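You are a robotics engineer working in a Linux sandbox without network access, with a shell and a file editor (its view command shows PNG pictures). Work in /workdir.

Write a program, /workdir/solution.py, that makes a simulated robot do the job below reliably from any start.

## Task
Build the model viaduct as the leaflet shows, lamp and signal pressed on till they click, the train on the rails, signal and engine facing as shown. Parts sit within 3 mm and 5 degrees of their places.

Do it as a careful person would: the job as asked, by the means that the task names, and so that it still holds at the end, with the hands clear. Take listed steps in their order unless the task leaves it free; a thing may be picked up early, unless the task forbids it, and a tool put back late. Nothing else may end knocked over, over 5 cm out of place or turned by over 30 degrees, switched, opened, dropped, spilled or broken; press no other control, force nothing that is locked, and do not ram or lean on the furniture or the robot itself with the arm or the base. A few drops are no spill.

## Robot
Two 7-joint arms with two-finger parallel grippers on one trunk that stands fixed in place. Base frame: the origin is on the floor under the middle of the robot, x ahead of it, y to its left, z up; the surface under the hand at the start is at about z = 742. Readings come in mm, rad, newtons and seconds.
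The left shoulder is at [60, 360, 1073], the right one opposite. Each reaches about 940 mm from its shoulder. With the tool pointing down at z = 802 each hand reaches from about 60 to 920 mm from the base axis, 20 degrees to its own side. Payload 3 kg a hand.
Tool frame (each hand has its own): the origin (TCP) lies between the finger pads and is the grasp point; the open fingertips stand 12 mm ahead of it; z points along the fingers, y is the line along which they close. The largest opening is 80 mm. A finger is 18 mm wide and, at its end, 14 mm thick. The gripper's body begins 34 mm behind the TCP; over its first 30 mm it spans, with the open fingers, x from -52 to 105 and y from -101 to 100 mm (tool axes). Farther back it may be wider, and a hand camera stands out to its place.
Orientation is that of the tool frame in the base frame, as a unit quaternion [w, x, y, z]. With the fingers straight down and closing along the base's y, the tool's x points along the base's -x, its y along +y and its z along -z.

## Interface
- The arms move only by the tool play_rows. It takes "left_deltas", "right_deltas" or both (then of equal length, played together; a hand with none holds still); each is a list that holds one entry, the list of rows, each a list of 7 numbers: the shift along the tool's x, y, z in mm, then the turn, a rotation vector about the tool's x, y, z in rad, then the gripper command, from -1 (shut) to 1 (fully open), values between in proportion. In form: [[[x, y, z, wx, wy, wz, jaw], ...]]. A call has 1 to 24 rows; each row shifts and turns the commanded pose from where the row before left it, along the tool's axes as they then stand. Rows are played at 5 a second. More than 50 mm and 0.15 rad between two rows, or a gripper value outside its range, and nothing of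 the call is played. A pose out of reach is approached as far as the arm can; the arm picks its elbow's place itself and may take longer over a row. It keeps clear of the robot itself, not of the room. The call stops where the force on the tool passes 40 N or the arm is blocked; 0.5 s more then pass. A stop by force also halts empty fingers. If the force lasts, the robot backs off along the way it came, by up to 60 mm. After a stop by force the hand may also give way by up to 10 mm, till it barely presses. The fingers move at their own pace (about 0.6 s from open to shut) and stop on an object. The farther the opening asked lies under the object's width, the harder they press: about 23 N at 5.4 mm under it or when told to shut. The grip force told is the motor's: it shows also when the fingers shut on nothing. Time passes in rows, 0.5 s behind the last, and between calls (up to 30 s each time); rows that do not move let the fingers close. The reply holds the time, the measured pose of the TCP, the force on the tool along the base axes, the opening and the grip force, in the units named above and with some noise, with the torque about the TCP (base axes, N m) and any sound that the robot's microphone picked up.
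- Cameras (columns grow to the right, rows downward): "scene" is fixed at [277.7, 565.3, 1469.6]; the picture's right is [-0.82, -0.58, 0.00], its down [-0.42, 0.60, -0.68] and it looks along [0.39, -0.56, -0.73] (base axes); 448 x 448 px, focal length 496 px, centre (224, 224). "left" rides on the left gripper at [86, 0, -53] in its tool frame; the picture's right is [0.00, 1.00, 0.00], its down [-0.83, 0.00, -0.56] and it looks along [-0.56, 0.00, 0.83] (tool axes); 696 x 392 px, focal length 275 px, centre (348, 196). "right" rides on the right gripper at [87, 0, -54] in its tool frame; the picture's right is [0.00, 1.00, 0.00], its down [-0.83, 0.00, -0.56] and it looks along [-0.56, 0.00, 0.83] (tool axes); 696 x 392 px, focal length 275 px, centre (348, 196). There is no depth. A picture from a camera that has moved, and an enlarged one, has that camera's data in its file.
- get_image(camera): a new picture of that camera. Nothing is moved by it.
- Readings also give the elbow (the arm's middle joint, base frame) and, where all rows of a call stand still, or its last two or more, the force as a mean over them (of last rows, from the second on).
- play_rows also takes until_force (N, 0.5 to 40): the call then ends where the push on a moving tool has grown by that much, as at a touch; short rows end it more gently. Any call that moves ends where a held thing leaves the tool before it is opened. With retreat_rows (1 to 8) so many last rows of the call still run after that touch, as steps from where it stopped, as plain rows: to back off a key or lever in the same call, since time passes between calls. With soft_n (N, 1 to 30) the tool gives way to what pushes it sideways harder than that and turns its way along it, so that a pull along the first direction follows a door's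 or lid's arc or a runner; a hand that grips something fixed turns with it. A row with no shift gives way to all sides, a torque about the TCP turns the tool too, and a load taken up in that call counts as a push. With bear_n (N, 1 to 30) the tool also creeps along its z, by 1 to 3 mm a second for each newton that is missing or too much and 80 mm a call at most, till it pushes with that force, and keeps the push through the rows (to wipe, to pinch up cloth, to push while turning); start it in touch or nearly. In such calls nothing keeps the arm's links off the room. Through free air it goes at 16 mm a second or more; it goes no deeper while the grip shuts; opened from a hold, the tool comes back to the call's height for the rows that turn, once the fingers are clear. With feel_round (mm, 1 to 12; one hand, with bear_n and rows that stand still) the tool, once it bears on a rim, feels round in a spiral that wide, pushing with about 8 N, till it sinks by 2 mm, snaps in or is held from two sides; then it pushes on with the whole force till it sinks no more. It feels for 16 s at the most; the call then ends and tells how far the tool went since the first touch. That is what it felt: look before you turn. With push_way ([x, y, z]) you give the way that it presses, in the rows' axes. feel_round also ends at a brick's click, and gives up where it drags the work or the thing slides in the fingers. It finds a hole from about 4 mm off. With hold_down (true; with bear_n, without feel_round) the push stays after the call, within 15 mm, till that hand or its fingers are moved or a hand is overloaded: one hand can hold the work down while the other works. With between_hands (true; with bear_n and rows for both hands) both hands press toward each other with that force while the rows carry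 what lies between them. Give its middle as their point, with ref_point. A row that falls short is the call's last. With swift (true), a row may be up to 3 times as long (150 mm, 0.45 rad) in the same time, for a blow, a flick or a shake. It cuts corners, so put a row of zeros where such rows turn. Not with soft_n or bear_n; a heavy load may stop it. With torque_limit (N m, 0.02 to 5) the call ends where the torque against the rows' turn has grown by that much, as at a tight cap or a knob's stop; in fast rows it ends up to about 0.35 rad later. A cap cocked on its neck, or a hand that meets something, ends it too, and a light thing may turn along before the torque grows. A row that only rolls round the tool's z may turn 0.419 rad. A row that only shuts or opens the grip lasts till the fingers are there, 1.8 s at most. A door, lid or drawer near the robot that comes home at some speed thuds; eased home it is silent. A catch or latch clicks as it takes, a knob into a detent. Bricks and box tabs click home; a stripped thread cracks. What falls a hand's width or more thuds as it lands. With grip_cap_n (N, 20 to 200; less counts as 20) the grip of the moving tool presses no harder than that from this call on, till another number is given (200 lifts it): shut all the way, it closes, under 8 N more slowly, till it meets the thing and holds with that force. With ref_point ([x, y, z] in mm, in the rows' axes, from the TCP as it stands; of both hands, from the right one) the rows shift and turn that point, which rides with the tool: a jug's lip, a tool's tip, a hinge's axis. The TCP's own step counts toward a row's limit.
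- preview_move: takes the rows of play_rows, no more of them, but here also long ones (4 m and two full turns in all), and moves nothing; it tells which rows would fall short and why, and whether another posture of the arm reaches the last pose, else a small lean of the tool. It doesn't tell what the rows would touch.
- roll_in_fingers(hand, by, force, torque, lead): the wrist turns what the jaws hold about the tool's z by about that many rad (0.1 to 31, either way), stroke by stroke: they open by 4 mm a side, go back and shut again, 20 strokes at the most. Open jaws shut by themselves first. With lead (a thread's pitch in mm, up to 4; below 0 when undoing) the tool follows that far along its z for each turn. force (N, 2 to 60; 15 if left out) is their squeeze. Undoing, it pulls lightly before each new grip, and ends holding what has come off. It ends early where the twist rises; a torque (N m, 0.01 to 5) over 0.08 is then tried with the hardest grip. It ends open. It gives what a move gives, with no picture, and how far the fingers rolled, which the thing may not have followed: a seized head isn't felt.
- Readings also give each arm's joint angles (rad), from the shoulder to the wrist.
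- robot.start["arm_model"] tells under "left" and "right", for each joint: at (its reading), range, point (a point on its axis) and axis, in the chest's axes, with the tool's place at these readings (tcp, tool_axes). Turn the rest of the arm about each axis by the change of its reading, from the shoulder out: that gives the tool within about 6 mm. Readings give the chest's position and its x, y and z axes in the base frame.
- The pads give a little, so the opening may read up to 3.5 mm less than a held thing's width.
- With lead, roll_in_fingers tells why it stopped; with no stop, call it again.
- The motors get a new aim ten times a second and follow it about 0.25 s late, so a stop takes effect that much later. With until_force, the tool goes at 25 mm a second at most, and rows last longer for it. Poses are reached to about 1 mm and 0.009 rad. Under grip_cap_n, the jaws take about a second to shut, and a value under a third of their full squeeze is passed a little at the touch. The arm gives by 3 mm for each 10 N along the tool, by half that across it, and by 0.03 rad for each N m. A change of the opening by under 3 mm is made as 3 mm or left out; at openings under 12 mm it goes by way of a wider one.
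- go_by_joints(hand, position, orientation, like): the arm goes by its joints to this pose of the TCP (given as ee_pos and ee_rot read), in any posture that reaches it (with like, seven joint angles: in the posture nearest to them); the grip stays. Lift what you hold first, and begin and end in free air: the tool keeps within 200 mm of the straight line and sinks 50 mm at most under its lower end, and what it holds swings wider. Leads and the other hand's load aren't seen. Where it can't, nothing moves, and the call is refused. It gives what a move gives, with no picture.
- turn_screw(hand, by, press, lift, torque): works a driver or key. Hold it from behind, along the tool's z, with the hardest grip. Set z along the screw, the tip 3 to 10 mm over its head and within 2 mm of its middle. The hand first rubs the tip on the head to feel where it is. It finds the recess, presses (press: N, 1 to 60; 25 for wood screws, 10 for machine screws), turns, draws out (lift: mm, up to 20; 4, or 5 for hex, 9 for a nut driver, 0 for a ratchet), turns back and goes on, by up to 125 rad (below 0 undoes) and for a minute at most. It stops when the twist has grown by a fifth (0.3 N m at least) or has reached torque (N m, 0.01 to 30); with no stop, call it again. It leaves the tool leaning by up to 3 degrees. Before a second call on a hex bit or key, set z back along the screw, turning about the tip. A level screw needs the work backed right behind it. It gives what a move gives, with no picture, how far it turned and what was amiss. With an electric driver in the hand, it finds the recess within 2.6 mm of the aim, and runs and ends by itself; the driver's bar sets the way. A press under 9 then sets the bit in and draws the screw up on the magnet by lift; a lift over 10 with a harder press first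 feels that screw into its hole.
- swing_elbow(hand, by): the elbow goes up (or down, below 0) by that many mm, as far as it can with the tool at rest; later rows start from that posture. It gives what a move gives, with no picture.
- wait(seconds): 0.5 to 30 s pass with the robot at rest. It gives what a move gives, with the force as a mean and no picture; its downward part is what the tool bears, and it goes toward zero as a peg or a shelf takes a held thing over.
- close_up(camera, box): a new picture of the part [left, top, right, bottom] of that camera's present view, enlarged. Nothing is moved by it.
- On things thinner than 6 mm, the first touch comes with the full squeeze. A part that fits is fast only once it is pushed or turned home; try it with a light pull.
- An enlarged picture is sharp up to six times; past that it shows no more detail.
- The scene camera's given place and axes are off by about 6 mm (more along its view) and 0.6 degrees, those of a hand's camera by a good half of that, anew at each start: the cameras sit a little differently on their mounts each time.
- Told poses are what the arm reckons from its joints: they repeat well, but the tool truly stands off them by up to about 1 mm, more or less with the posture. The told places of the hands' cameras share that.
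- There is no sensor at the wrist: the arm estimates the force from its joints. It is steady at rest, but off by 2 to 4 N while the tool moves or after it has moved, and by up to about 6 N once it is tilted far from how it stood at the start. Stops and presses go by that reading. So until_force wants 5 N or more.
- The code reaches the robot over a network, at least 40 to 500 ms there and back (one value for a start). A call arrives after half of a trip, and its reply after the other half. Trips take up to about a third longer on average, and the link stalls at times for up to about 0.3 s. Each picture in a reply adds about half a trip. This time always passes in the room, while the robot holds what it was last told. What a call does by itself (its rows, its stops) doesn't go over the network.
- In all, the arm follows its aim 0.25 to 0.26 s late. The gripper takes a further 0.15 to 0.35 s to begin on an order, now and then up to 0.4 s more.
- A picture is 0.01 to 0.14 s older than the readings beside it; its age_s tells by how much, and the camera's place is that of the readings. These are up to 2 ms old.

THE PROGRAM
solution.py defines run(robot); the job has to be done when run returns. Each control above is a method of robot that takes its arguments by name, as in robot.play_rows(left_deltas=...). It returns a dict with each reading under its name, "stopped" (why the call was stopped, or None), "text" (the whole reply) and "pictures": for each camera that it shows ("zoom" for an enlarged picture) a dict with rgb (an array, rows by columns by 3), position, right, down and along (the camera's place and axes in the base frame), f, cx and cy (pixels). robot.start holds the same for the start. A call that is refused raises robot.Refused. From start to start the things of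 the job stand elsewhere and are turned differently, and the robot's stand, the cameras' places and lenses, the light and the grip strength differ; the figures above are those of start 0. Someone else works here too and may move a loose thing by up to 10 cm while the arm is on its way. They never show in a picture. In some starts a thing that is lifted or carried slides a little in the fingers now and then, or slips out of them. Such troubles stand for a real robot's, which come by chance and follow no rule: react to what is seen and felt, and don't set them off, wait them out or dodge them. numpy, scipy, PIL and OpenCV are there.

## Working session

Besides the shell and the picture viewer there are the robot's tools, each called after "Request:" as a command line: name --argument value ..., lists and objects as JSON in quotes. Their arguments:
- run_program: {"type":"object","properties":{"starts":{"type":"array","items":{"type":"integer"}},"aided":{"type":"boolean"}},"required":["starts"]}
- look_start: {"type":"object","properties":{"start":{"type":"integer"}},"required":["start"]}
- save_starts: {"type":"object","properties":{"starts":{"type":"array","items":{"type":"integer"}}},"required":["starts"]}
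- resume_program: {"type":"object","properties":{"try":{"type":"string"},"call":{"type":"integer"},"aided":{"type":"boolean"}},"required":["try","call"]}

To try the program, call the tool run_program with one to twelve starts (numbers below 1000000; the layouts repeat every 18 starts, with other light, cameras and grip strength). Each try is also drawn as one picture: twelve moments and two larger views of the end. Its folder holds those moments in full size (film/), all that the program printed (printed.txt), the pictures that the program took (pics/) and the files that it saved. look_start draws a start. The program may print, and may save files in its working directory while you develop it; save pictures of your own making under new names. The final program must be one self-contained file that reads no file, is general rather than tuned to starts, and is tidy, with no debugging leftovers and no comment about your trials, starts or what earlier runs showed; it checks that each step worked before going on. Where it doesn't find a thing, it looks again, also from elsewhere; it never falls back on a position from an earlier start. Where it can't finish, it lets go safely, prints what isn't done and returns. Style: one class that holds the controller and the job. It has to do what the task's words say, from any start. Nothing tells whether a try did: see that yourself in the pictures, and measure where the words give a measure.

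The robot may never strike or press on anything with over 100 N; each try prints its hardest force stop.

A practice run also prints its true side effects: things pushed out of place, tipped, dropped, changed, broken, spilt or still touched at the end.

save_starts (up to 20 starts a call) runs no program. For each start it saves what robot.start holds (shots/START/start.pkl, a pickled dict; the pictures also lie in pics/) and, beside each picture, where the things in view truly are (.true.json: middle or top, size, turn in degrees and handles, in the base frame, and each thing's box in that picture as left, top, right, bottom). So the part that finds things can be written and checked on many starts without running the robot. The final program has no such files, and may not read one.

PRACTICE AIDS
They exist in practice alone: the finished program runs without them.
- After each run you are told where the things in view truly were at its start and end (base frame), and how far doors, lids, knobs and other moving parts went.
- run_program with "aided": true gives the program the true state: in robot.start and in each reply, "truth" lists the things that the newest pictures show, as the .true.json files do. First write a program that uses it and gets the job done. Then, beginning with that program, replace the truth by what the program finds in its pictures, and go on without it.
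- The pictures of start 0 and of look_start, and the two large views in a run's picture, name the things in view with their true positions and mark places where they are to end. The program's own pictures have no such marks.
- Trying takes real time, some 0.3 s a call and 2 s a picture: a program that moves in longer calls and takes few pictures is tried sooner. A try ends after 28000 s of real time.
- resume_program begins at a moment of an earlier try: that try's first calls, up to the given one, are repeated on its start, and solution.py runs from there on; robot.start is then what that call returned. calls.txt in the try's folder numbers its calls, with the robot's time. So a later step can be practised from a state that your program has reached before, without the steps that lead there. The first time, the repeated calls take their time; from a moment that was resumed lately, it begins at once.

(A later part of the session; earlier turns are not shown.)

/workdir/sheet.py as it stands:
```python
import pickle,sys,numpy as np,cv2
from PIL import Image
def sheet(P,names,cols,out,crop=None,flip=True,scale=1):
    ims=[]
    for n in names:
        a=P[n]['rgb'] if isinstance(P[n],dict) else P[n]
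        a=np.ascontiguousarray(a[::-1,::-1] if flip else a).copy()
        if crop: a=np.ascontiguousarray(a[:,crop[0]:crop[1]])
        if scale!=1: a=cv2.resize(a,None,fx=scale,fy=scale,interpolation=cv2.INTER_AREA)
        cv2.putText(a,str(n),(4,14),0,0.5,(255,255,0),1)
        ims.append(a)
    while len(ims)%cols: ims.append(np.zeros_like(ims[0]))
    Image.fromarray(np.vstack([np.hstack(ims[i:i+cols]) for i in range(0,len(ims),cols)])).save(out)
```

View /workdir/v/a.png

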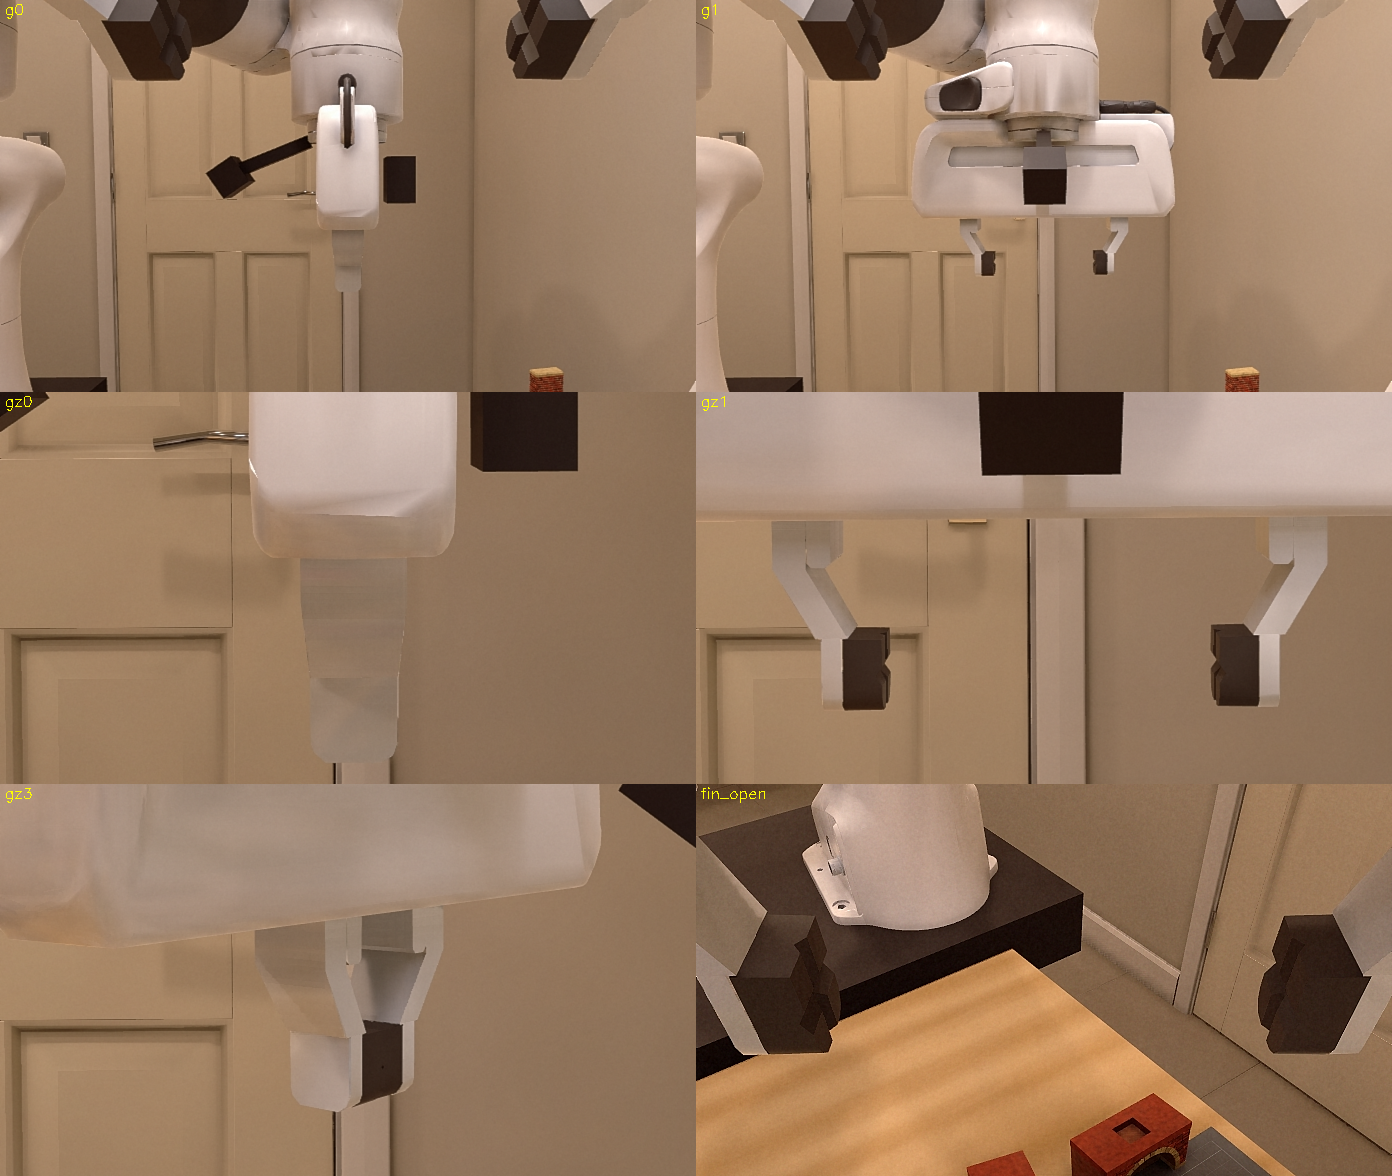

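```bash
mkdir -p /workdir/src; cd /workdir; cat > src/00_head.py <<'E'
"""Builds the model viaduct: finds the parts with the hand cameras and puts them in, step by step."""
from itertools import combinations, product
from types import SimpleNamespace

import cv2
import numpy as np
from scipy import ndimage
from scipy.optimize import least_squares
from scipy.spatial import ConvexHull
from scipy.spatial.transform import Rotation

TABLE_Z = 742.0
X, Y, Z = np.eye(3)


# ---------------------------------------------------------------- poses (4 x 4, mm)

def pose(position=(0, 0, 0), rotation=None):
    out = np.eye(4)
    out[:3, 3] = position
    if rotation is not None:
        out[:3, :3] = rotation
    return out


def turn(axis, degrees):
    return Rotation.from_rotvec(np.asarray(axis, float) * np.radians(degrees)).as_matrix()


def inverse(frame):
    return pose(-frame[:3, :3].T @ frame[:3, 3], frame[:3, :3].T)


def apply(frame, points):
    return np.asarray(points, float) @ frame[:3, :3].T + frame[:3, 3]


def shifted(frame, shift):
    return pose(frame[:3, 3] + shift, frame[:3, :3])


def twisted(frame, twist, about):
    """The frame turned by the rotation vector twist[3:] about a point, then shifted by twist[:3]."""
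    rotation = Rotation.from_rotvec(twist[3:]).as_matrix()
    return pose(about + twist[:3] - rotation @ about, rotation) @ frame


def rotation_between(a, b):
    """Rotation vector that takes frame a's axes to frame b's."""
    return Rotation.from_matrix(b[:3, :3] @ a[:3, :3].T).as_rotvec()


def angle_between(a, b):
    return np.degrees(np.linalg.norm(rotation_between(a, b)))


def unit(vectors):
    return vectors / np.maximum(np.linalg.norm(vectors, axis=-1, keepdims=True), 1e-9)


E
cat > src/10_solids.py <<'E'
# ---------------------------------------------------------------- shapes made of convex solids

def solid(points, paint, top=None):
    """Convex hull of the points; 'top' is the paint of the faces that look up."""
    points = np.array(points, float)
    planes = []
    for plane in ConvexHull(points).equations:
        if not any(np.allclose(plane, other, atol=1e-4) for other in planes):
            planes.append(plane)
    planes = np.array(planes)
    on_plane = np.abs(points @ planes[:, :3].T + planes[:, 3]) < 1e-3
    edges = []
    for f, g in combinations(range(len(planes)), 2):
        shared = np.flatnonzero(on_plane[:, f] & on_plane[:, g])
        if len(shared) == 2:
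            edges.append((*shared, f, g))
    paints = [top if top and plane[2] > 0.6 else paint for plane in planes]
    return SimpleNamespace(points=points, planes=planes, edges=edges, on_plane=on_plane, paints=paints)


def box(xs, ys, zs, paint, top=None):
    return solid(list(product(xs, ys, zs)), paint, top)


def block(length, width, zs, paint, top=None, at=(0, 0), chamfer=(0, 0)):
    """Upright box about a centre, with its lower and upper edges chamfered."""
    levels = [(zs[0] + chamfer[0], 0), (zs[1] - chamfer[1], 0)]
    levels += [(z, cut) for z, cut in zip(zs, chamfer) if cut]
    return solid([(at[0] + a * (length / 2 - cut), at[1] + b * (width / 2 - cut), z)
                  for z, cut in levels for a in (-1, 1) for b in (-1, 1)], paint, top)


def lathe(profile, paint, at=(0, 0), sides=8, along_x=False):
    """Body turned from (radius, height) pairs about an upright axis, or about one along x at (y, z)."""
    angles = (np.arange(sides) + 0.5) * 2 * np.pi / sides
    points = np.array([(at[0] + r * np.cos(a), at[1] + r * np.sin(a), h) for r, h in profile for a in angles])
    return solid(points[:, [2, 0, 1]] if along_x else points, paint)


def plate(xs, ys, zs, pockets, paint, top=None):
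    """Slab with rectangular holes (x, y, length, width) through it, as a list of boxes."""
    cuts = sorted({*xs, *(x + s * length / 2 for x, _, length, _ in pockets for s in (-1, 1))})
    boxes = []
    for x0, x1 in zip(cuts, cuts[1:]):
        stops = sorted([*ys] + [y + s * width / 2 for x, y, length, width in pockets for s in (-1, 1)
                                if abs((x0 + x1) / 2 - x) < length / 2])
        boxes += [box((x0, x1), span, zs, paint, top) for span in zip(stops[::2], stops[1::2])
                  if span[1] - span[0] > 0.01]
    return boxes


def stack_planes(solids):
    planes = np.zeros((len(solids), max(len(s.planes) for s in solids), 4))
    planes[..., 3] = -1e6
    for row, s in zip(planes, solids):
        row[:len(s.planes)] = s.planes
    return planes


def clearance(planes, points):
    """Distance of each point from each solid: below zero inside, somewhat too small near corners."""
    flat = planes.reshape(-1, 4)
    return (points @ flat[:, :3].T + flat[:, 3]).reshape(len(points), *planes.shape[:2]).max(2)


def hidden(planes, points, eye, skin=0.25):
    """Which points have a solid between them and the eye."""
    flat = planes.reshape(-1, 4)
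    size = (len(points), *planes.shape[:2])
    ray = unit(eye - points)
    height = ((points + skin * ray) @ flat[:, :3].T + flat[:, 3] + 0.02).reshape(size)
    slope = (ray @ flat[:, :3].T).reshape(size)
    crossing = -height / np.where(np.abs(slope) < 1e-9, 1e-9, slope)
    enter = np.where(slope <= -1e-9, crossing, 0).max(2).clip(0)
    leave = np.where(slope > -1e-9, crossing, np.inf).min(2)
    return (enter < np.minimum(leave, np.linalg.norm(eye - points, axis=1)[:, None])).any(1)


def edge_samples(solids, planes, spacing):
    """Short pieces of the edges that show: middle, half length as a vector, both face normals, crispness."""
    def occupant(points):
        inside = clearance(planes, points) < 0
        return np.where(inside.any(1), inside.argmax(1), -1)

    rows, source = [], []
    for number, s in enumerate(solids):
        for i, j, f, g in s.edges:
            a, b = s.points[i], s.points[j]
            count = max(1, round(np.linalg.norm(b - a) / spacing))
            share = (np.arange(count) + 0.5) / count
            middles = a + np.outer(share, b - a)
            normals = s.planes[[f, g], :3]
            buried, seamless, repainted = np.ones(count, bool), np.zeros(count, bool), np.zeros(count, bool)
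            for face, normal, other in ((f, *normals), (g, *normals[::-1])):
                onward = 0.2 * unit(other - normal * (other @ normal))
                covered = occupant(middles - onward + 0.05 * normal) >= 0
                buried &= covered
                beyond = occupant(middles + onward - 0.05 * normal)
                flush = (beyond >= 0) & (occupant(middles + onward + 0.05 * normal) < 0) & ~covered
                for k in np.flatnonzero(flush):
                    neighbour = solids[beyond[k]]
                    same = neighbour.paints[np.argmax(neighbour.planes[:, :3] @ normal)] == s.paints[face]
                    seamless[k] |= same or beyond[k] < number
                    repainted[k] |= not same
            crisp = 1.0 if s.paints[f] != s.paints[g] else 0.5 * (normals[0] @ normals[1] < 0.5)
            for k in np.flatnonzero(~buried & ~seamless):
                rows.append([*middles[k], *(b - a) * 0.42 / count, *normals.ravel(), max(crisp, repainted[k])])
                source.append((number, i, j, share[k]))
    rows = np.array(rows)
    return SimpleNamespace(points=rows[:, :3], half=rows[:, 3:6], normals=rows[:, 6:12].reshape(-1, 2, 3),
                           crisp=rows[:, 12], source=source)


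def face_samples(solids, planes, spacing):
    """Evenly strewn points of the outer surface, with normal and paint."""
    random = np.random.default_rng(0)
    points, normals, paints = [], [], []
    for s in solids:
        for f, plane in enumerate(s.planes):
            corners = s.points[s.on_plane[:, f]]
            u = unit(corners[1] - corners[0])
            axes = np.array([u, np.cross(plane[:3], u)])
            flat = (corners - corners[0]) @ axes.T
            grid = np.array(list(product(*(np.arange(low + spacing * random.random(), high, spacing)
                                           for low, high in zip(flat.min(0), flat.max(0)))))).reshape(-1, 2)
            spots = corners[0] + grid @ axes
            spots = spots[(spots @ s.planes[:, :3].T + s.planes[:, 3]).max(1) < 1e-3]
            spots = spots[clearance(planes, spots + 0.1 * plane[:3]).min(1) > 0]
            points += list(spots)
            normals += [plane[:3]] * len(spots)
            paints += [s.paints[f]] * len(spots)
    return SimpleNamespace(points=np.array(points), normals=np.array(normals), paints=np.array(paints))


def shape(solids, spacing=4.0):
    planes = stack_planes(solids)
    corners = np.vstack([s.points for s in solids])
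    low, high = corners.min(0), corners.max(0)
    return SimpleNamespace(solids=solids, planes=planes, corners=corners, low=low, high=high,
                           centre=(low + high) / 2, radius=np.linalg.norm(high - low) / 2,
                           edges=edge_samples(solids, planes, spacing),
                           faces=face_samples(solids, planes, spacing * 0.8))


E
cat > src/30_fit.py <<'E'
# ---------------------------------------------------------------- fitting a shape to pictures

def project(view, points):
    """Pixel (array) coordinates of the points, and their depth."""
    local = (points - view.camera[:3, 3]) @ view.camera[:3, :3]
    depth = np.maximum(local[..., 2], 1e-3)
    return local[..., :2] / depth[..., None] * view.f + view.centre, depth


def in_picture(view, pixels, margin=0):
    size = np.array(view.image.shape[1::-1]) - 1
    return ((pixels > margin) & (pixels < size - margin)).all(-1)


def lookup(image, pixels):
    grid = pixels.reshape(len(pixels), -1, 2).astype(np.float32)
    values = cv2.remap(image, grid, None, cv2.INTER_LINEAR, borderMode=cv2.BORDER_REPLICATE)
    return values.reshape(pixels.shape[:-1] + image.shape[2:])


def unblocked(view, points, bodies):
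    """Which points the view sees past the given (shape, pose) pairs and past the hand's own parts."""
    eye = view.camera[:3, 3]
    free = np.ones(len(points), bool)
    rays = unit(points - eye)
    for form, frame in [*bodies, *view.blockers]:
        middle = apply(frame, form.centre) - eye
        near = free & (np.linalg.norm(np.cross(rays, middle), axis=1) < form.radius)
        if near.any():
            back = inverse(frame)
            free[near] = ~hidden(form.planes, apply(back, points[near]), apply(back, eye))
    return free


def trace_edges(view, form, frame, others, reach, width):
    """Looks across each visible edge piece, 'reach' mm to both sides, for colour steps 'width' mm wide.

    Gives per piece its step strength at evenly spaced offsets, and how a move of the shape shifts it.
    """
    edges = form.edges
    points = apply(frame, edges.points)
    half = edges.half @ frame[:3, :3].T
    ray = unit(points - view.camera[:3, 3])
    facing = np.einsum('nkj,nj->nk', edges.normals, ray @ frame[:3, :3]) < 0
    weight = np.where(facing.all(1), edges.crisp, facing.any(1))
    across = np.cross(half, ray)
    weight = weight * np.minimum(np.linalg.norm(across, axis=1), 2.0)
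    pixels, depth = project(view, points)
    keep = np.flatnonzero((weight > 0.1) & in_picture(view, pixels, 4) & (depth > 20))
    keep = keep[unblocked(view, points[keep], [(form, frame), *others])]
    if len(keep) == 0:
        return None
    points, half, across, pixels = points[keep], half[keep], unit(across[keep]), pixels[keep]
    pixel_size = np.median(depth[keep]) / view.f
    step = max(0.7 * pixel_size, width / 3)
    wide = max(2, round(width / step))
    count = max(4, round(reach / step))
    offsets = np.arange(-count - wide, count + wide + 1) * step
    along = (project(view, points + half)[0] - pixels)[:, None, None]
    sideways = (project(view, points + across)[0] - pixels)[:, None, None]
    grid = pixels[:, None, None] + offsets[:, None, None] * sideways + np.linspace(-1, 1, 7)[:, None] * along
    profile = lookup(view.image, grid).mean(2)
    kernel = np.sin(np.linspace(-np.pi, np.pi, 2 * wide + 3))[1:-1]
    change = ndimage.correlate1d(profile, kernel / kernel.clip(0).sum(), axis=1)[:, wide:-wide]
    brighter = change.mean(2, keepdims=True)
    strength = np.sqrt(brighter[..., 0] ** 2 + 3 * ((change - brighter) ** 2).sum(2))
    lever = points - apply(frame, form.centre)
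    return SimpleNamespace(strength=strength, offsets=offsets[wide:-wide], step=step, weight=weight[keep],
                           jacobian=np.hstack([across, np.cross(lever, across)]), index=keep, pixels=pixels)


def trace_all(views, form, frame, others, reach, width):
    traces = [trace_edges(view, form, frame, others, reach, width) for view in views]
    return [trace for trace in traces if trace is not None]


def nearest_steps(trace, expected, spread):
    """Per edge piece the offset of the best colour step near the expected one, and how far to trust it."""
    s = trace.strength
    peak = (s[:, 1:-1] >= s[:, :-2]) & (s[:, 1:-1] > s[:, 2:])
    bend = np.minimum(s[:, :-2] - 2 * s[:, 1:-1] + s[:, 2:], -1e-6)
    where = trace.offsets[1:-1] + trace.step * (0.5 * (s[:, :-2] - s[:, 2:]) / bend).clip(-0.5, 0.5)
    clear = s[:, 1:-1] ** 2 / (s[:, 1:-1] ** 2 + 0.07 ** 2)
    nearness = 1 / (1 + ((where - expected[:, None]) / spread) ** 2) ** 2
    best = (peak * clear * nearness * s[:, 1:-1] ** 0.3).argmax(1)
    rows = np.arange(len(s))
    return where[rows, best], (peak * clear * nearness)[rows, best]


def slide_to_edges(views, form, frame, others, moves, reach):
    """Tries all combinations of the moves (twists at their largest) and keeps the one that suits the edges best."""
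    traces = trace_all(views, form, frame, others, 1.6 * reach, max(0.6, reach / 5))
    if not traces:
        return frame
    twists = np.array(list(product(np.linspace(-1, 1, 15), repeat=len(moves)))) @ moves
    score = 0
    for trace in traces:
        clear = trace.strength / (trace.strength + 0.12)
        clear -= clear.mean(1, keepdims=True)
        column = np.rint((twists @ trace.jacobian.T - trace.offsets[0]) / trace.step).astype(int)
        score = score + clear[np.arange(len(clear)), column.clip(0, clear.shape[1] - 1)] @ trace.weight
    return twisted(frame, twists[np.argmax(score)], apply(frame, form.centre))


def snap_to_edges(views, form, frame, others, stiffness, prior=None, spreads=(1.0, 0.5, 0.25)):
    """Least squares fit of the pose to the edges; 'stiffness' (6 x 6) ties it to the prior pose.

    Gives the pose, the share of the edges that were found, and the information matrix of the fit.
    """
    prior = frame if prior is None else prior
    support, information = 0.0, np.zeros((6, 6))
    for spread in spreads:
        traces = trace_all(views, form, frame, others, 3 * spread, 0.6 * spread)
        if not traces:
            break
        centre = apply(frame, form.centre)
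        drift = np.r_[centre - apply(prior, form.centre), rotation_between(prior, frame)]
        twist = np.zeros(6)
        for _ in range(5):
            information, pull, found = np.zeros((6, 6)), np.zeros(6), 0.0
            for trace in traces:
                noise = max(spread, 1.2 * trace.step)
                where, trust = nearest_steps(trace, trace.jacobian @ twist, noise)
                weighted = trace.jacobian.T * (trust * trace.weight) / (4 * noise ** 2)
                information += weighted @ trace.jacobian
                pull += weighted @ where
                found += np.minimum(1, 2.5 * trust) @ trace.weight
            twist = np.linalg.solve(information + stiffness, pull - stiffness @ drift)
        frame = twisted(frame, twist, centre)
        support = found / sum(trace.weight.sum() for trace in traces)
    return frame, support, information


def stiffness_of(shifts, degrees, axes=np.eye(3)):
    """Inverse covariance of a pose known to within the given shifts and turns along the given axes."""
    both = np.kron(np.eye(2), axes)
    return both @ np.diag(np.r_[shifts, np.radians(degrees)] ** -2.0) @ both.T


E
cat > dims.py <<'E'
import pickle,sys,json
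for f in ('00_head','10_solids','30_fit'): exec(open(f'/workdir/src/{f}.py').read())
from PIL import Image
def mkview(p,fix=np.eye(4)):
    R=np.array([p['right'],p['down'],p['along']]).T; U,_,V=np.linalg.svd(R)
    return SimpleNamespace(camera=pose(p['position'],U@V)@fix,f=p['f'],centre=np.array([p['cx'],p['cy']])-.5,rgb=p['rgb'],
        image=np.log(p['rgb'].astype(np.float32)+25),blockers=[])
def overlay(v,form,T,others=(),img=None,col=(0,255,255)):
    img=v.rgb.copy() if img is None else img
    t=trace_edges(v,form,T,list(others),1,0.3)
    if t is None: return img
    P=apply(T,form.edges.points[t.index]);H=form.edges.half[t.index]@T[:3,:3].T*0.6
    for a,b in zip(project(v,P-H)[0],project(v,P+H)[0]):
        cv2.line(img,tuple(np.rint(a*16).astype(int)),tuple(np.rint(b*16).astype(int)),col,1,cv2.LINE_AA,4)
    return img
def camfit(v,form,T):
    Rc=v.camera[:3,:3]
    for reach in (7,3):
        moves=np.array([np.r_[Rc[:,0]*reach,0,0,0],np.r_[Rc[:,1]*reach,0,0,0],np.r_[Rc[:,2]*reach*.7,0,0,0]])
        T=slide_to_edges([v],form,T,[],moves,reach)
    return snap_to_edges([v],form,T,[],stiffness_of([5,5,5],[1,1,1]))
def fitdims(build,par,free,views,T0,spreads=(1,.7,.5,.3,.2,.15),verbose=True,rot=0.5,Ts=None):
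    par=dict(par); form=shape(build(**par),3)
    Ts=Ts or [camfit(v,form,T0)[0] for v in views]
    for sp in spreads:
        form=shape(build(**par),3)
        def pts(s): return np.array([s[n].points[i]*(1-t)+s[n].points[j]*t for n,i,j,t in form.edges.source])
        dP=[(pts(build(**{**par,k:par[k]+.01}))-form.edges.points)/.01 for k in free]
        n=len(free); N=n+6*len(views); x=np.zeros(N)
        trs=[trace_edges(v,form,T,[],3*sp,.6*sp) for v,T in zip(views,Ts)]
        for it in range(6):
            A=np.diag(np.r_[np.ones(n)*.3,np.tile(np.r_[[.02]*3,[np.radians(rot)**-2]*3],len(views))]); b=np.zeros(N)
            for k,(t,T) in enumerate(zip(trs,Ts)):
                J=np.zeros((len(t.index),N)); J[:,n+6*k:n+6*k+6]=t.jacobian
                for i,d in enumerate(dP): J[:,i]=((d[t.index]@T[:3,:3].T)*t.jacobian[:,:3]).sum(1)
                nz=max(sp,t.step); w,tr=nearest_steps(t,J@x,nz); W=J.T*tr*t.weight/nz**2; A+=W@J; b+=W@w
            x=np.linalg.solve(A,b)
        for i,k in enumerate(free): par[k]+=x[i]
        Ts=[twisted(T,x[n+6*k:n+6*k+6],apply(T,form.centre)) for k,T in enumerate(Ts)]
    sd=np.sqrt(np.diag(np.linalg.inv(A)))
    form=shape(build(**par),3)
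    if verbose:
        print(build.__name__,' '.join(f'{k}={par[k]:.2f}'+(f'(±{sd[i]:.1f})' if sd[i]>.1 else '') for i,k in enumerate(free)))
        print('   support',[round(snap_to_edges([v],form,T,[],stiffness_of([5,5,5],[1,1,1]),spreads=(.25,))[1],2) for v,T in zip(views,Ts)],'dpos',[tuple((T[:3,3]-T0[:3,3]).round(1).tolist()) for T in Ts])
    return par,form,Ts
E
cat > d1.py <<'E'
from dims import *
from sheet import sheet
P=pickle.load(open('runs/005_start0/pics.pkl','rb'))
O={}
def go(build,par,fixed,names,x,y,yaw):
    vs=[mkview(P[n]) for n in names]
    p,form,Ts=fitdims(build,par,[k for k in par if k not in fixed],vs,pose((x,y,742),turn(Z,yaw)))
    for n,v,T in zip(names,vs,Ts): O[n]=overlay(v,form,T)
def base(L,W,h0,h,r,px,pl,pw,ax,al,hx,hy,hl,hw,fl):
    pk=lambda s:[(s*px,0,pl,pw),(s*ax,0,al,pw)]
    return [block(L,W,(0,h0),'black'),box((-L/2,-r),(-W/2,W/2),(h0,fl),'earth','cream'),box((r,L/2),(-W/2,W/2),(h0,fl),'earth','cream'),
      *plate((-L/2,-r),(-W/2,W/2),(fl,h),pk(-1)+[(hx,hy,hl,hw)],'earth','grass'),*plate((r,L/2),(-W/2,W/2),(fl,h),pk(1),'earth','grass')]
go(base,dict(L=270,W=120,h0=7,h=14,r=18,px=35,pl=25,pw=41,ax=106,al=29,hx=-70,hy=-44,hl=31,hw=21,fl=8.5),['L','h'],['base_top','base_obl','deck_obl'],643,-15,0-90)
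def deck(L,W,z0,z1,fl,tl,tw,gl,gw,gy,sx,sy,sr,sh,sc,st):
    return [block(L,W,(z0,fl),'stone','cream'),*plate((-L/2,L/2),(-W/2,W/2),(fl,z1),[(0,0,tl,tw),(0,gy,gl,gw),(0,-gy,gl,gw)],'stone'),
      *[lathe([(sr,z1),(sr,z1+sc),(st,z1+sh)],'brass',(s*sx,sy),12) for s in (-1,1)]]
go(deck,dict(L=242,W=58,z0=5,z1=15,fl=11,tl=201,tw=25,gl=171,gw=9,gy=21,sx=103,sy=21,sr=2.5,sh=7,sc=5,st=1.3),['z1','L'],['deck_top','deck_obl'],528,-16,-95)
def pier(fl,fw,fh,sl,sw,cl,cw,c0,h,pl,pw,pf,ch):
    return [block(fl,fw,(0,fh),'stone',chamfer=(ch,0)),block(sl,sw,(fh,c0),'brick'),block(cl,cw,(c0,pf),'stone','cream'),*plate((-cl/2,cl/2),(-cw/2,cw/2),(pf,h),[(0,0,pl,pw)],'stone')]
go(pier,dict(fl=24,fw=40,fh=5,sl=20,sw=36,cl=28,cw=44,c0=50,h=59,pl=21,pw=37,pf=54,ch=1),['h','cw'],['pier_a','pier_b'],609,278,-57)
def abut(fx,fl,fw,fh,sx,sl,sw,cl,cw,c0,h,px,pl,pw,pf,wx,wl,ww,w1,H,ch):
    return [block(fl,fw,(0,fh),'stone',at=(fx,0),chamfer=(1,0)),block(sl,sw,(fh,c0),'brick',at=(sx,0)),block(cl,cw,(c0,pf),'stone','cream'),*plate((-cl/2,cl/2),(-cw/2,cw/2),(pf,h),[(px,0,pl,pw)],'stone'),
      block(wl,ww,(h,w1),'brick',at=(wx,0)),block(wl,ww,(w1,H),'stone',at=(wx,0),chamfer=(0,ch))]
go(abut,dict(fx=1,fl=28,fw=40,fh=5,sx=1,sl=24,sw=36,cl=30,cw=44,c0=50,h=59,px=-6,pl=10.5,pw=37,pf=54,wx=6.5,wl=13,ww=36,w1=91,H=94,ch=1.2),['h','cw'],['abut_a','abut_b','abut_t'],744,169,107)
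def arch(L,W,H,b,hl,hf,leg,fh):
    return [*plate((-L/2,L/2),(-W/2,W/2),(hf,H),[(0,0,hl,hl)],'red'),block(L,W,(30,hf),'brick','red'),*[block(leg,W,(0,fh),'stone',at=(s*(L-leg)/2,0),chamfer=(1,0)) for s in (-1,1)],*[block(leg,W,(fh,30),'brick',at=(s*(L-leg)/2,0)) for s in (-1,1)]]
go(arch,dict(L=69,W=36,H=40,b=35,hl=17,hf=34,leg=9.5,fh=4),['H','W'],['arch_a','arch_t'],663,199,60)
sheet(O,['base_obl','deck_top','pier_a','abut_a','abut_b','arch_a'],2,'v/a.png')
E
python3 d1.py
```

```text
base W=120.11 h0=5.03 r=18.04 px=34.98 pl=24.76 pw=40.65 ax=106.99 al=28.75 hx=-69.97 hy=-44.03 hl=30.76 hw=20.73 fl=8.17
   support [np.float64(0.98), np.float64(0.86), np.float64(0.87)] dpos [(-0.2, -0.9, -7.6), (4.3, -0.4, -6.3), (6.3, -0.5, -5.8)]
deck W=58.32 z0=4.85 fl=10.79 tl=200.87(±0.1) tw=25.27 gl=170.52(±0.1) gw=8.34 gy=21.41 sx=103.00 sy=21.60 sr=2.48 sh=7.10(±0.5) sc=5.74(±0.5) st=1.46(±0.8)
   support [np.float64(0.92), np.float64(0.94)] dpos [(-2.5, -0.6, -9.5), (6.5, -0.3, -7.0)]
pier fl=24.28 fw=40.34(±0.1) fh=4.83(±0.1) sl=19.82 sw=35.72 cl=28.00 c0=49.96 pl=20.71 pw=36.66(±0.1) pf=53.98 ch=1.60(±0.2)
   support [np.float64(0.97), np.float64(0.97)] dpos [(5.7, 3.5, -5.5), (3.4, -6.3, -5.8)]
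abut fx=0.83 fl=28.15 fw=40.29 fh=4.36 sx=0.94 sl=23.81 sw=35.77 cl=29.99 c0=49.79 px=-5.78 pl=11.07 pw=36.67(±0.1) pf=53.97(±0.1) wx=6.38 wl=12.92 ww=35.82 w1=89.66 H=93.51(±0.2) ch=0.40(±0.3)
   support [np.float64(0.95), np.float64(0.92), np.float64(0.99)] dpos [(5.1, 0.8, -6.7), (1.6, -7.0, -6.2), (-0.4, -2.4, -9.5)]
arch L=69.13 b=35.00(±1.8) hl=17.65 hf=34.15 leg=9.51 fh=4.90
   support [np.float64(0.85), np.float64(1.0)] dpos [(5.9, -4.9, -6.3), (-1.7, -0.3, -8.6)]
```

View /workdir/v/a.png

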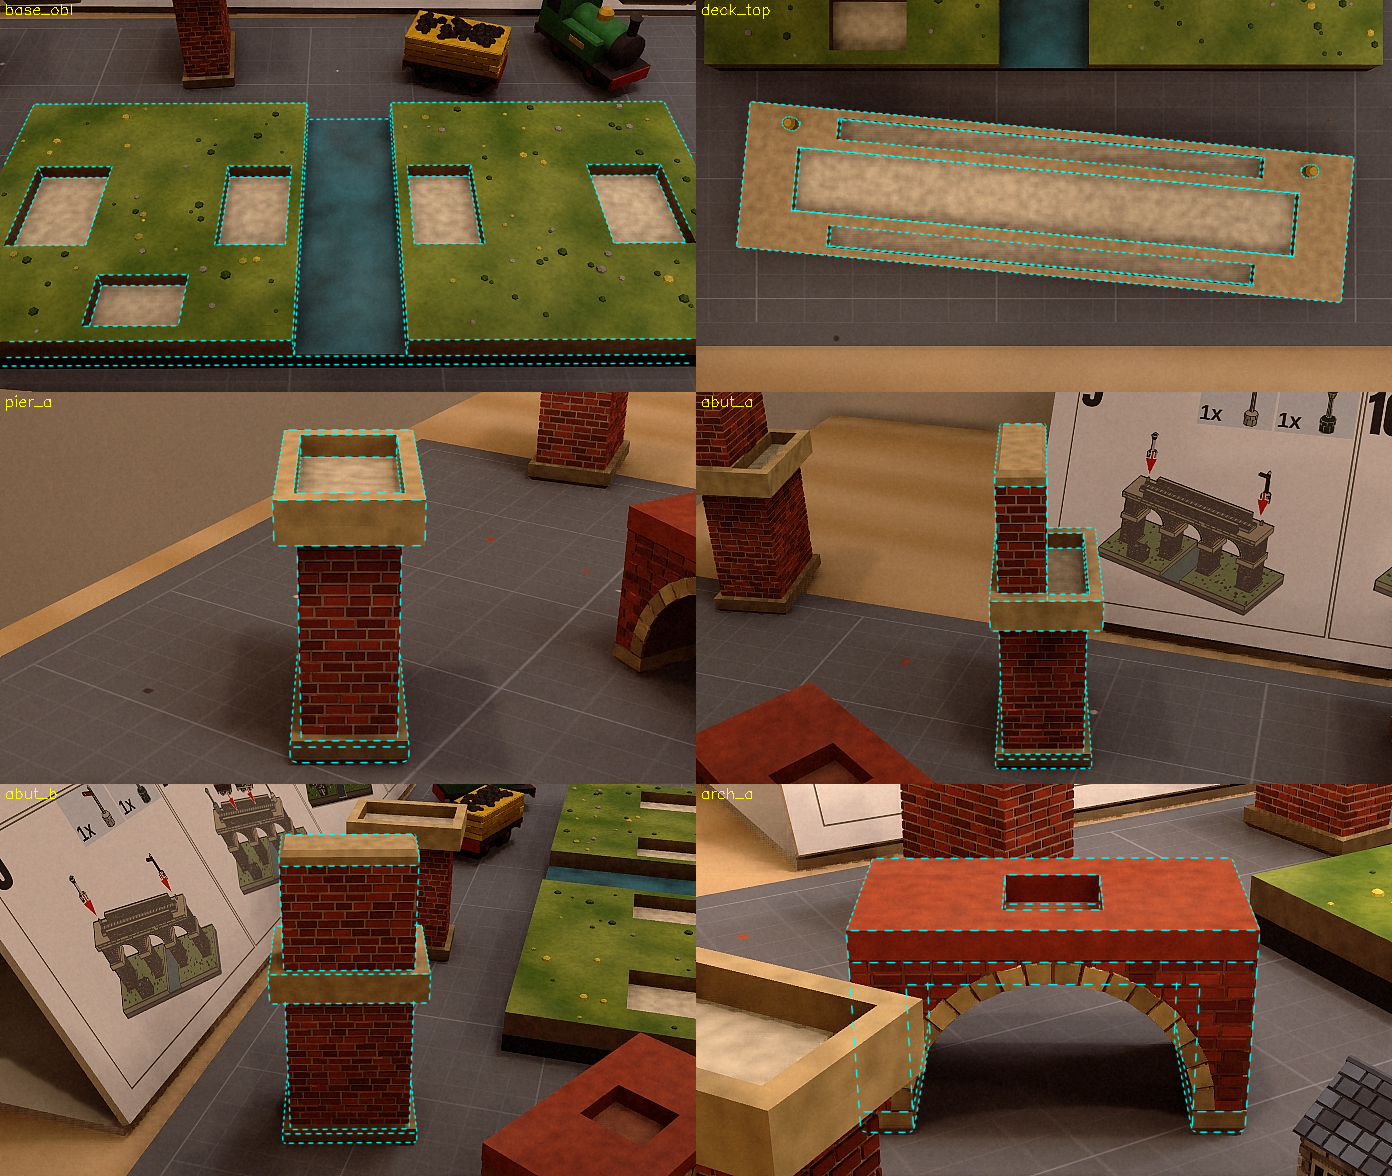

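```bash
cd /workdir; cat > d2.py <<'E'
from dims import *
from sheet import sheet
np.set_printoptions(legacy='1.25',suppress=True,precision=2)
P=pickle.load(open('runs/005_start0/pics.pkl','rb'))
O={}
def go(build,par,fixed,names,T0,fix=np.eye(4),**k):
    vs=[mkview(P[n],fix) for n in names]
    p,form,Ts=fitdims(build,par,[k for k in par if k not in fixed],vs,T0,**k)
    for n,v,T in zip(names,vs,Ts): O[n]=overlay(v,form,T)
    return Ts
at=lambda x,y,yaw:pose((x,y,742),turn(Z,yaw))
def hut(fl,fw,fh,L,W,e,rl,rw,H,ch):
    return [block(fl,fw,(0,fh),'earth',chamfer=(ch,0)),block(L,W,(fh,e),'wall'),solid([(a*rl/2,b*rw/2,e) for a in(-1,1) for b in(-1,1)]+[(a*rl/2,0,H) for a in(-1,1)],'wall','slate')]
go(hut,dict(fl=30,fw=20,fh=5,L=30,W=20,e=22,rl=31,rw=21.5,H=31,ch=1),['fw'],['hut_a','hut_b','hut_t'],at(585,182,4),pose((0,0,-8)))
def track(L,W,h,ry,rw,rl,H,ch):
    return [block(L,W,(0,h),'ballast',chamfer=(ch,0)),*[block(rl,rw,(h,H),'steel',at=(0,s*ry)) for s in(-1,1)]]
go(track,dict(L=200,W=24,h=8,ry=8,rw=2,rl=198,H=11.5,ch=1),['L'],['trk_t','trk_a'],at(486,-277,-108))
def par(L,W,h,H,ch):
    return [block(L,W,(0,h),'brick',chamfer=(1,0)),block(L,W,(h,H),'stone',chamfer=(0,ch))]
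go(par,dict(L=170,W=8,h=16,H=18.4,ch=.6),['L'],['par_a'],at(586,-254,-73))
def eng(L,W,f0,f1,c0,c1,cw,ch,r0,r1,rw,H,t1,tw,th,bz,br,b1,s1,dx,dr,dh,kx,kh):
    return [block(L,W,(f0,f1),'black'),box((c0,c1),(-cw/2,cw/2),(f1,ch),'green'),solid([(x,s*w,z) for x in(r0,r1) for s in(-1,1) for w,z in((rw/2,ch),(rw/4,H))],'black'),
      box((c1,t1),(-tw/2,tw/2),(f1,th),'green'),lathe([(br,c1),(br,b1)],'green',(0,bz),12,True),lathe([(br,b1),(br,s1)],'black',(0,bz),12,True),
      lathe([(dr,29),(dr,dh-2),(dr/2,dh)],'brass',(dx,0)),lathe([(2.2,29),(2.9,kh)],'black',(kx,0))]
go(eng,dict(L=53,W=24,f0=11,f1=14,c0=-24.5,c1=-8.5,cw=24,ch=36,r0=-25,r1=-8,rw=25,H=39,t1=15,tw=24,th=23,bz=23,br=7.2,b1=19,s1=25,dx=4.5,dr=3.6,dh=34.5,kx=21.5,kh=38),['H','rw'],['eng_a','eng_t','eng_b'],at(751,-131,-152))
def wag(L,W,f0,f1,bl,bw,H,ul,uw,u0,u1):
    return [block(L,W,(f0,f1),'black'),block(bl,bw,(f1,H),'yellow'),block(ul,uw,(u0,u1),'red')]
go(wag,dict(L=42,W=24,f0=9,f1=12,bl=43,bw=24,H=25,ul=44,uw=22,u0=7,u1=11.9),['W','H'],['wag_a','wag_b'],at(741,-65,-110))
def foot(r,h1,r2,h2,h3,r3,paint):
    s=lathe([(r,0),(r,h1)],paint)
    return [solid(s.points@turn(Z,22.5),paint),lathe([(r2,h1),(r2,h2),(r3,h3)],paint)]
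def lamp(r,h1,r2,h2,h3,r3,p0,p1,l0,lr0,l1,lr1,cr,H):
    return foot(r,h1,r2,h2,h3,r3,'dark')+[lathe([(p0,h3),(p1,l0)],'dark'),lathe([(lr0,l0),(lr1,l1)],'glass'),lathe([(cr,l1),(.8,H)],'dark')]
F=dict(r=7.5,h1=8,r2=7.5,h2=13,h3=16,r3=2.8)
def lying(x,y,z,head,tilt,roll=0): 
    R=turn(Z,head)@turn(Y,tilt)@turn(Z,roll); return pose((x,y,z),R)
T=lying(0,0,0,172,94); T[:3,3]=np.array([708,-238,748])-T[:3,2]*24.5
go(lamp,dict(F,p0=2.3,p1=1.9,l0=38,lr0=2.6,l1=45,lr1=4.6,cr=5,H=49),['H'],['lamp_t','lamp_a','lamp_b'],T,rot=2)
def sig(r,h1,r2,h2,h3,r3,p0,p1,l0,fr,H,a0,a1,z0,z1,y0,y1):
    return foot(r,h1,r2,h2,h3,r3,'white')+[lathe([(p0,h3),(p1,l0)],'white'),lathe([(fr,l0),(.3,H)],'black'),box((a0,a1),(y0,y1),(z0,z1),'red')]
def back(v,uv,z):
    d=v.camera[:3,:3]@np.r_[(np.array(uv)-v.centre)/v.f,1]; return v.camera[:3,3]+d*(z-v.camera[2,3])/d[2]
v=mkview(P['sig_a']); a=back(v,(695-93,391-(965-784)),749.5); b=back(v,(695-408,391-(997-784)),744); print(a,b,np.linalg.norm(a-b))
T=lying(*a,np.degrees(np.arctan2(*(b-a)[1::-1])),95,90); print(T)
go(sig,dict(F,p0=2.2,p1=1.9,l0=52,fr=2.3,H=56,a0=-14,a1=2.5,z0=44.5,z1=49,y0=-3,y1=-2),['r'],['sig_t','sig_a','sig_b'],T,rot=2)
sheet(O,['hut_a','eng_a','eng_b','wag_a','lamp_a','sig_a','trk_a','par_a','sig_t'],3,'v/a.png',crop=(90,606),scale=.9)
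E
python3 d2.py
```

```text
hut fl=29.55(±0.2) fh=4.90(±0.4) L=29.35(±0.2) W=19.88(±0.1) e=21.03(±0.4) rl=30.59(±0.2) rw=21.61(±0.2) H=29.91(±0.4) ch=0.28(±0.6)
   support [0.98, 0.89, 1.0] dpos [(-0.2, -0.5, -1.2), (0.1, 2.5, 0.8), (-2.1, -0.9, 1.5)]
track W=24.42 h=9.28(±0.7) ry=8.12 rw=2.25 rl=200.39(±0.3) H=11.46(±0.7) ch=1.20(±0.8)
   support [1.0, 0.94] dpos [(-1.1, -2.0, -2.7), (-0.2, -0.8, -1.3)]
par W=7.94(±0.3) h=16.67(±0.1) H=18.69(±0.3) ch=-0.38(±0.2)
   support [0.93] dpos [(1.1, -0.3, -2.3)]
eng L=50.96(±0.2) W=24.17(±0.1) f0=11.05(±0.1) f1=14.05(±0.1) c0=-22.97(±0.1) c1=-7.96(±0.1) cw=24.97 ch=36.13 r0=-24.03(±0.1) r1=-6.96(±0.1) t1=16.24(±0.1) tw=24.07 th=24.79(±0.1) bz=23.25(±0.1) br=7.45 b1=20.22(±0.1) s1=27.29(±0.1) dx=6.13(±0.1) dr=3.81 dh=35.29(±0.1) kx=23.49(±0.1) kh=39.19(±0.1)
   support [0.86, 0.91, 0.81] dpos [(2.6, 1.2, -1.5), (1.9, 2.0, -0.5), (2.7, 0.4, -1.9)]
wag L=45.03(±0.4) f0=8.38(±0.2) f1=11.75(±0.1) bl=44.86(±0.3) bw=23.79(±0.1) ul=46.26(±0.3) uw=22.12(±0.2) u0=6.28(±0.1) u1=12.21(±0.1)
   support [0.87, 0.96] dpos [(4.1, -1.6, -0.5), (0.9, -1.1, -0.4)]
lamp r=7.51 h1=8.03(±1.8) r2=7.52 h2=13.00(±0.1) h3=16.02 r3=3.01(±0.2) p0=2.43 p1=2.01 l0=37.96(±0.1) lr0=2.64 l1=45.01(±0.1) lr1=4.67 cr=5.22
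   support [1.0, 1.0, 0.99] dpos [(1.2, -2.5, 0.9), (0.8, -1.8, -1.5), (-0.2, -0.4, -0.5)]
[ 781.1 -347.9  749.5] [ 724.03 -345.32  744.  ] 57.38591025235625
[[  -0.05   -0.09   -1.    781.1 ]
 [  -1.      0.      0.04 -347.9 ]
 [  -0.      1.     -0.09  749.5 ]
 [   0.      0.      0.      1.  ]]
sig h1=7.96(±0.1) r2=7.47 h2=12.89(±0.2) h3=15.94(±0.1) r3=2.80(±0.3) p0=2.46 p1=2.04 l0=51.44(±0.3) fr=2.58 H=55.53(±0.4) a0=-14.90(±0.1) a1=1.99(±0.1) z0=43.40(±0.2) z1=47.99(±0.3) y0=-3.05(±0.2) y1=-2.01(±0.1)
   support [0.99, 0.99, 0.96] dpos [(-3.9, -1.5, 4.2), (-1.8, 1.6, 1.4), (-4.5, -1.8, 1.0)]
```

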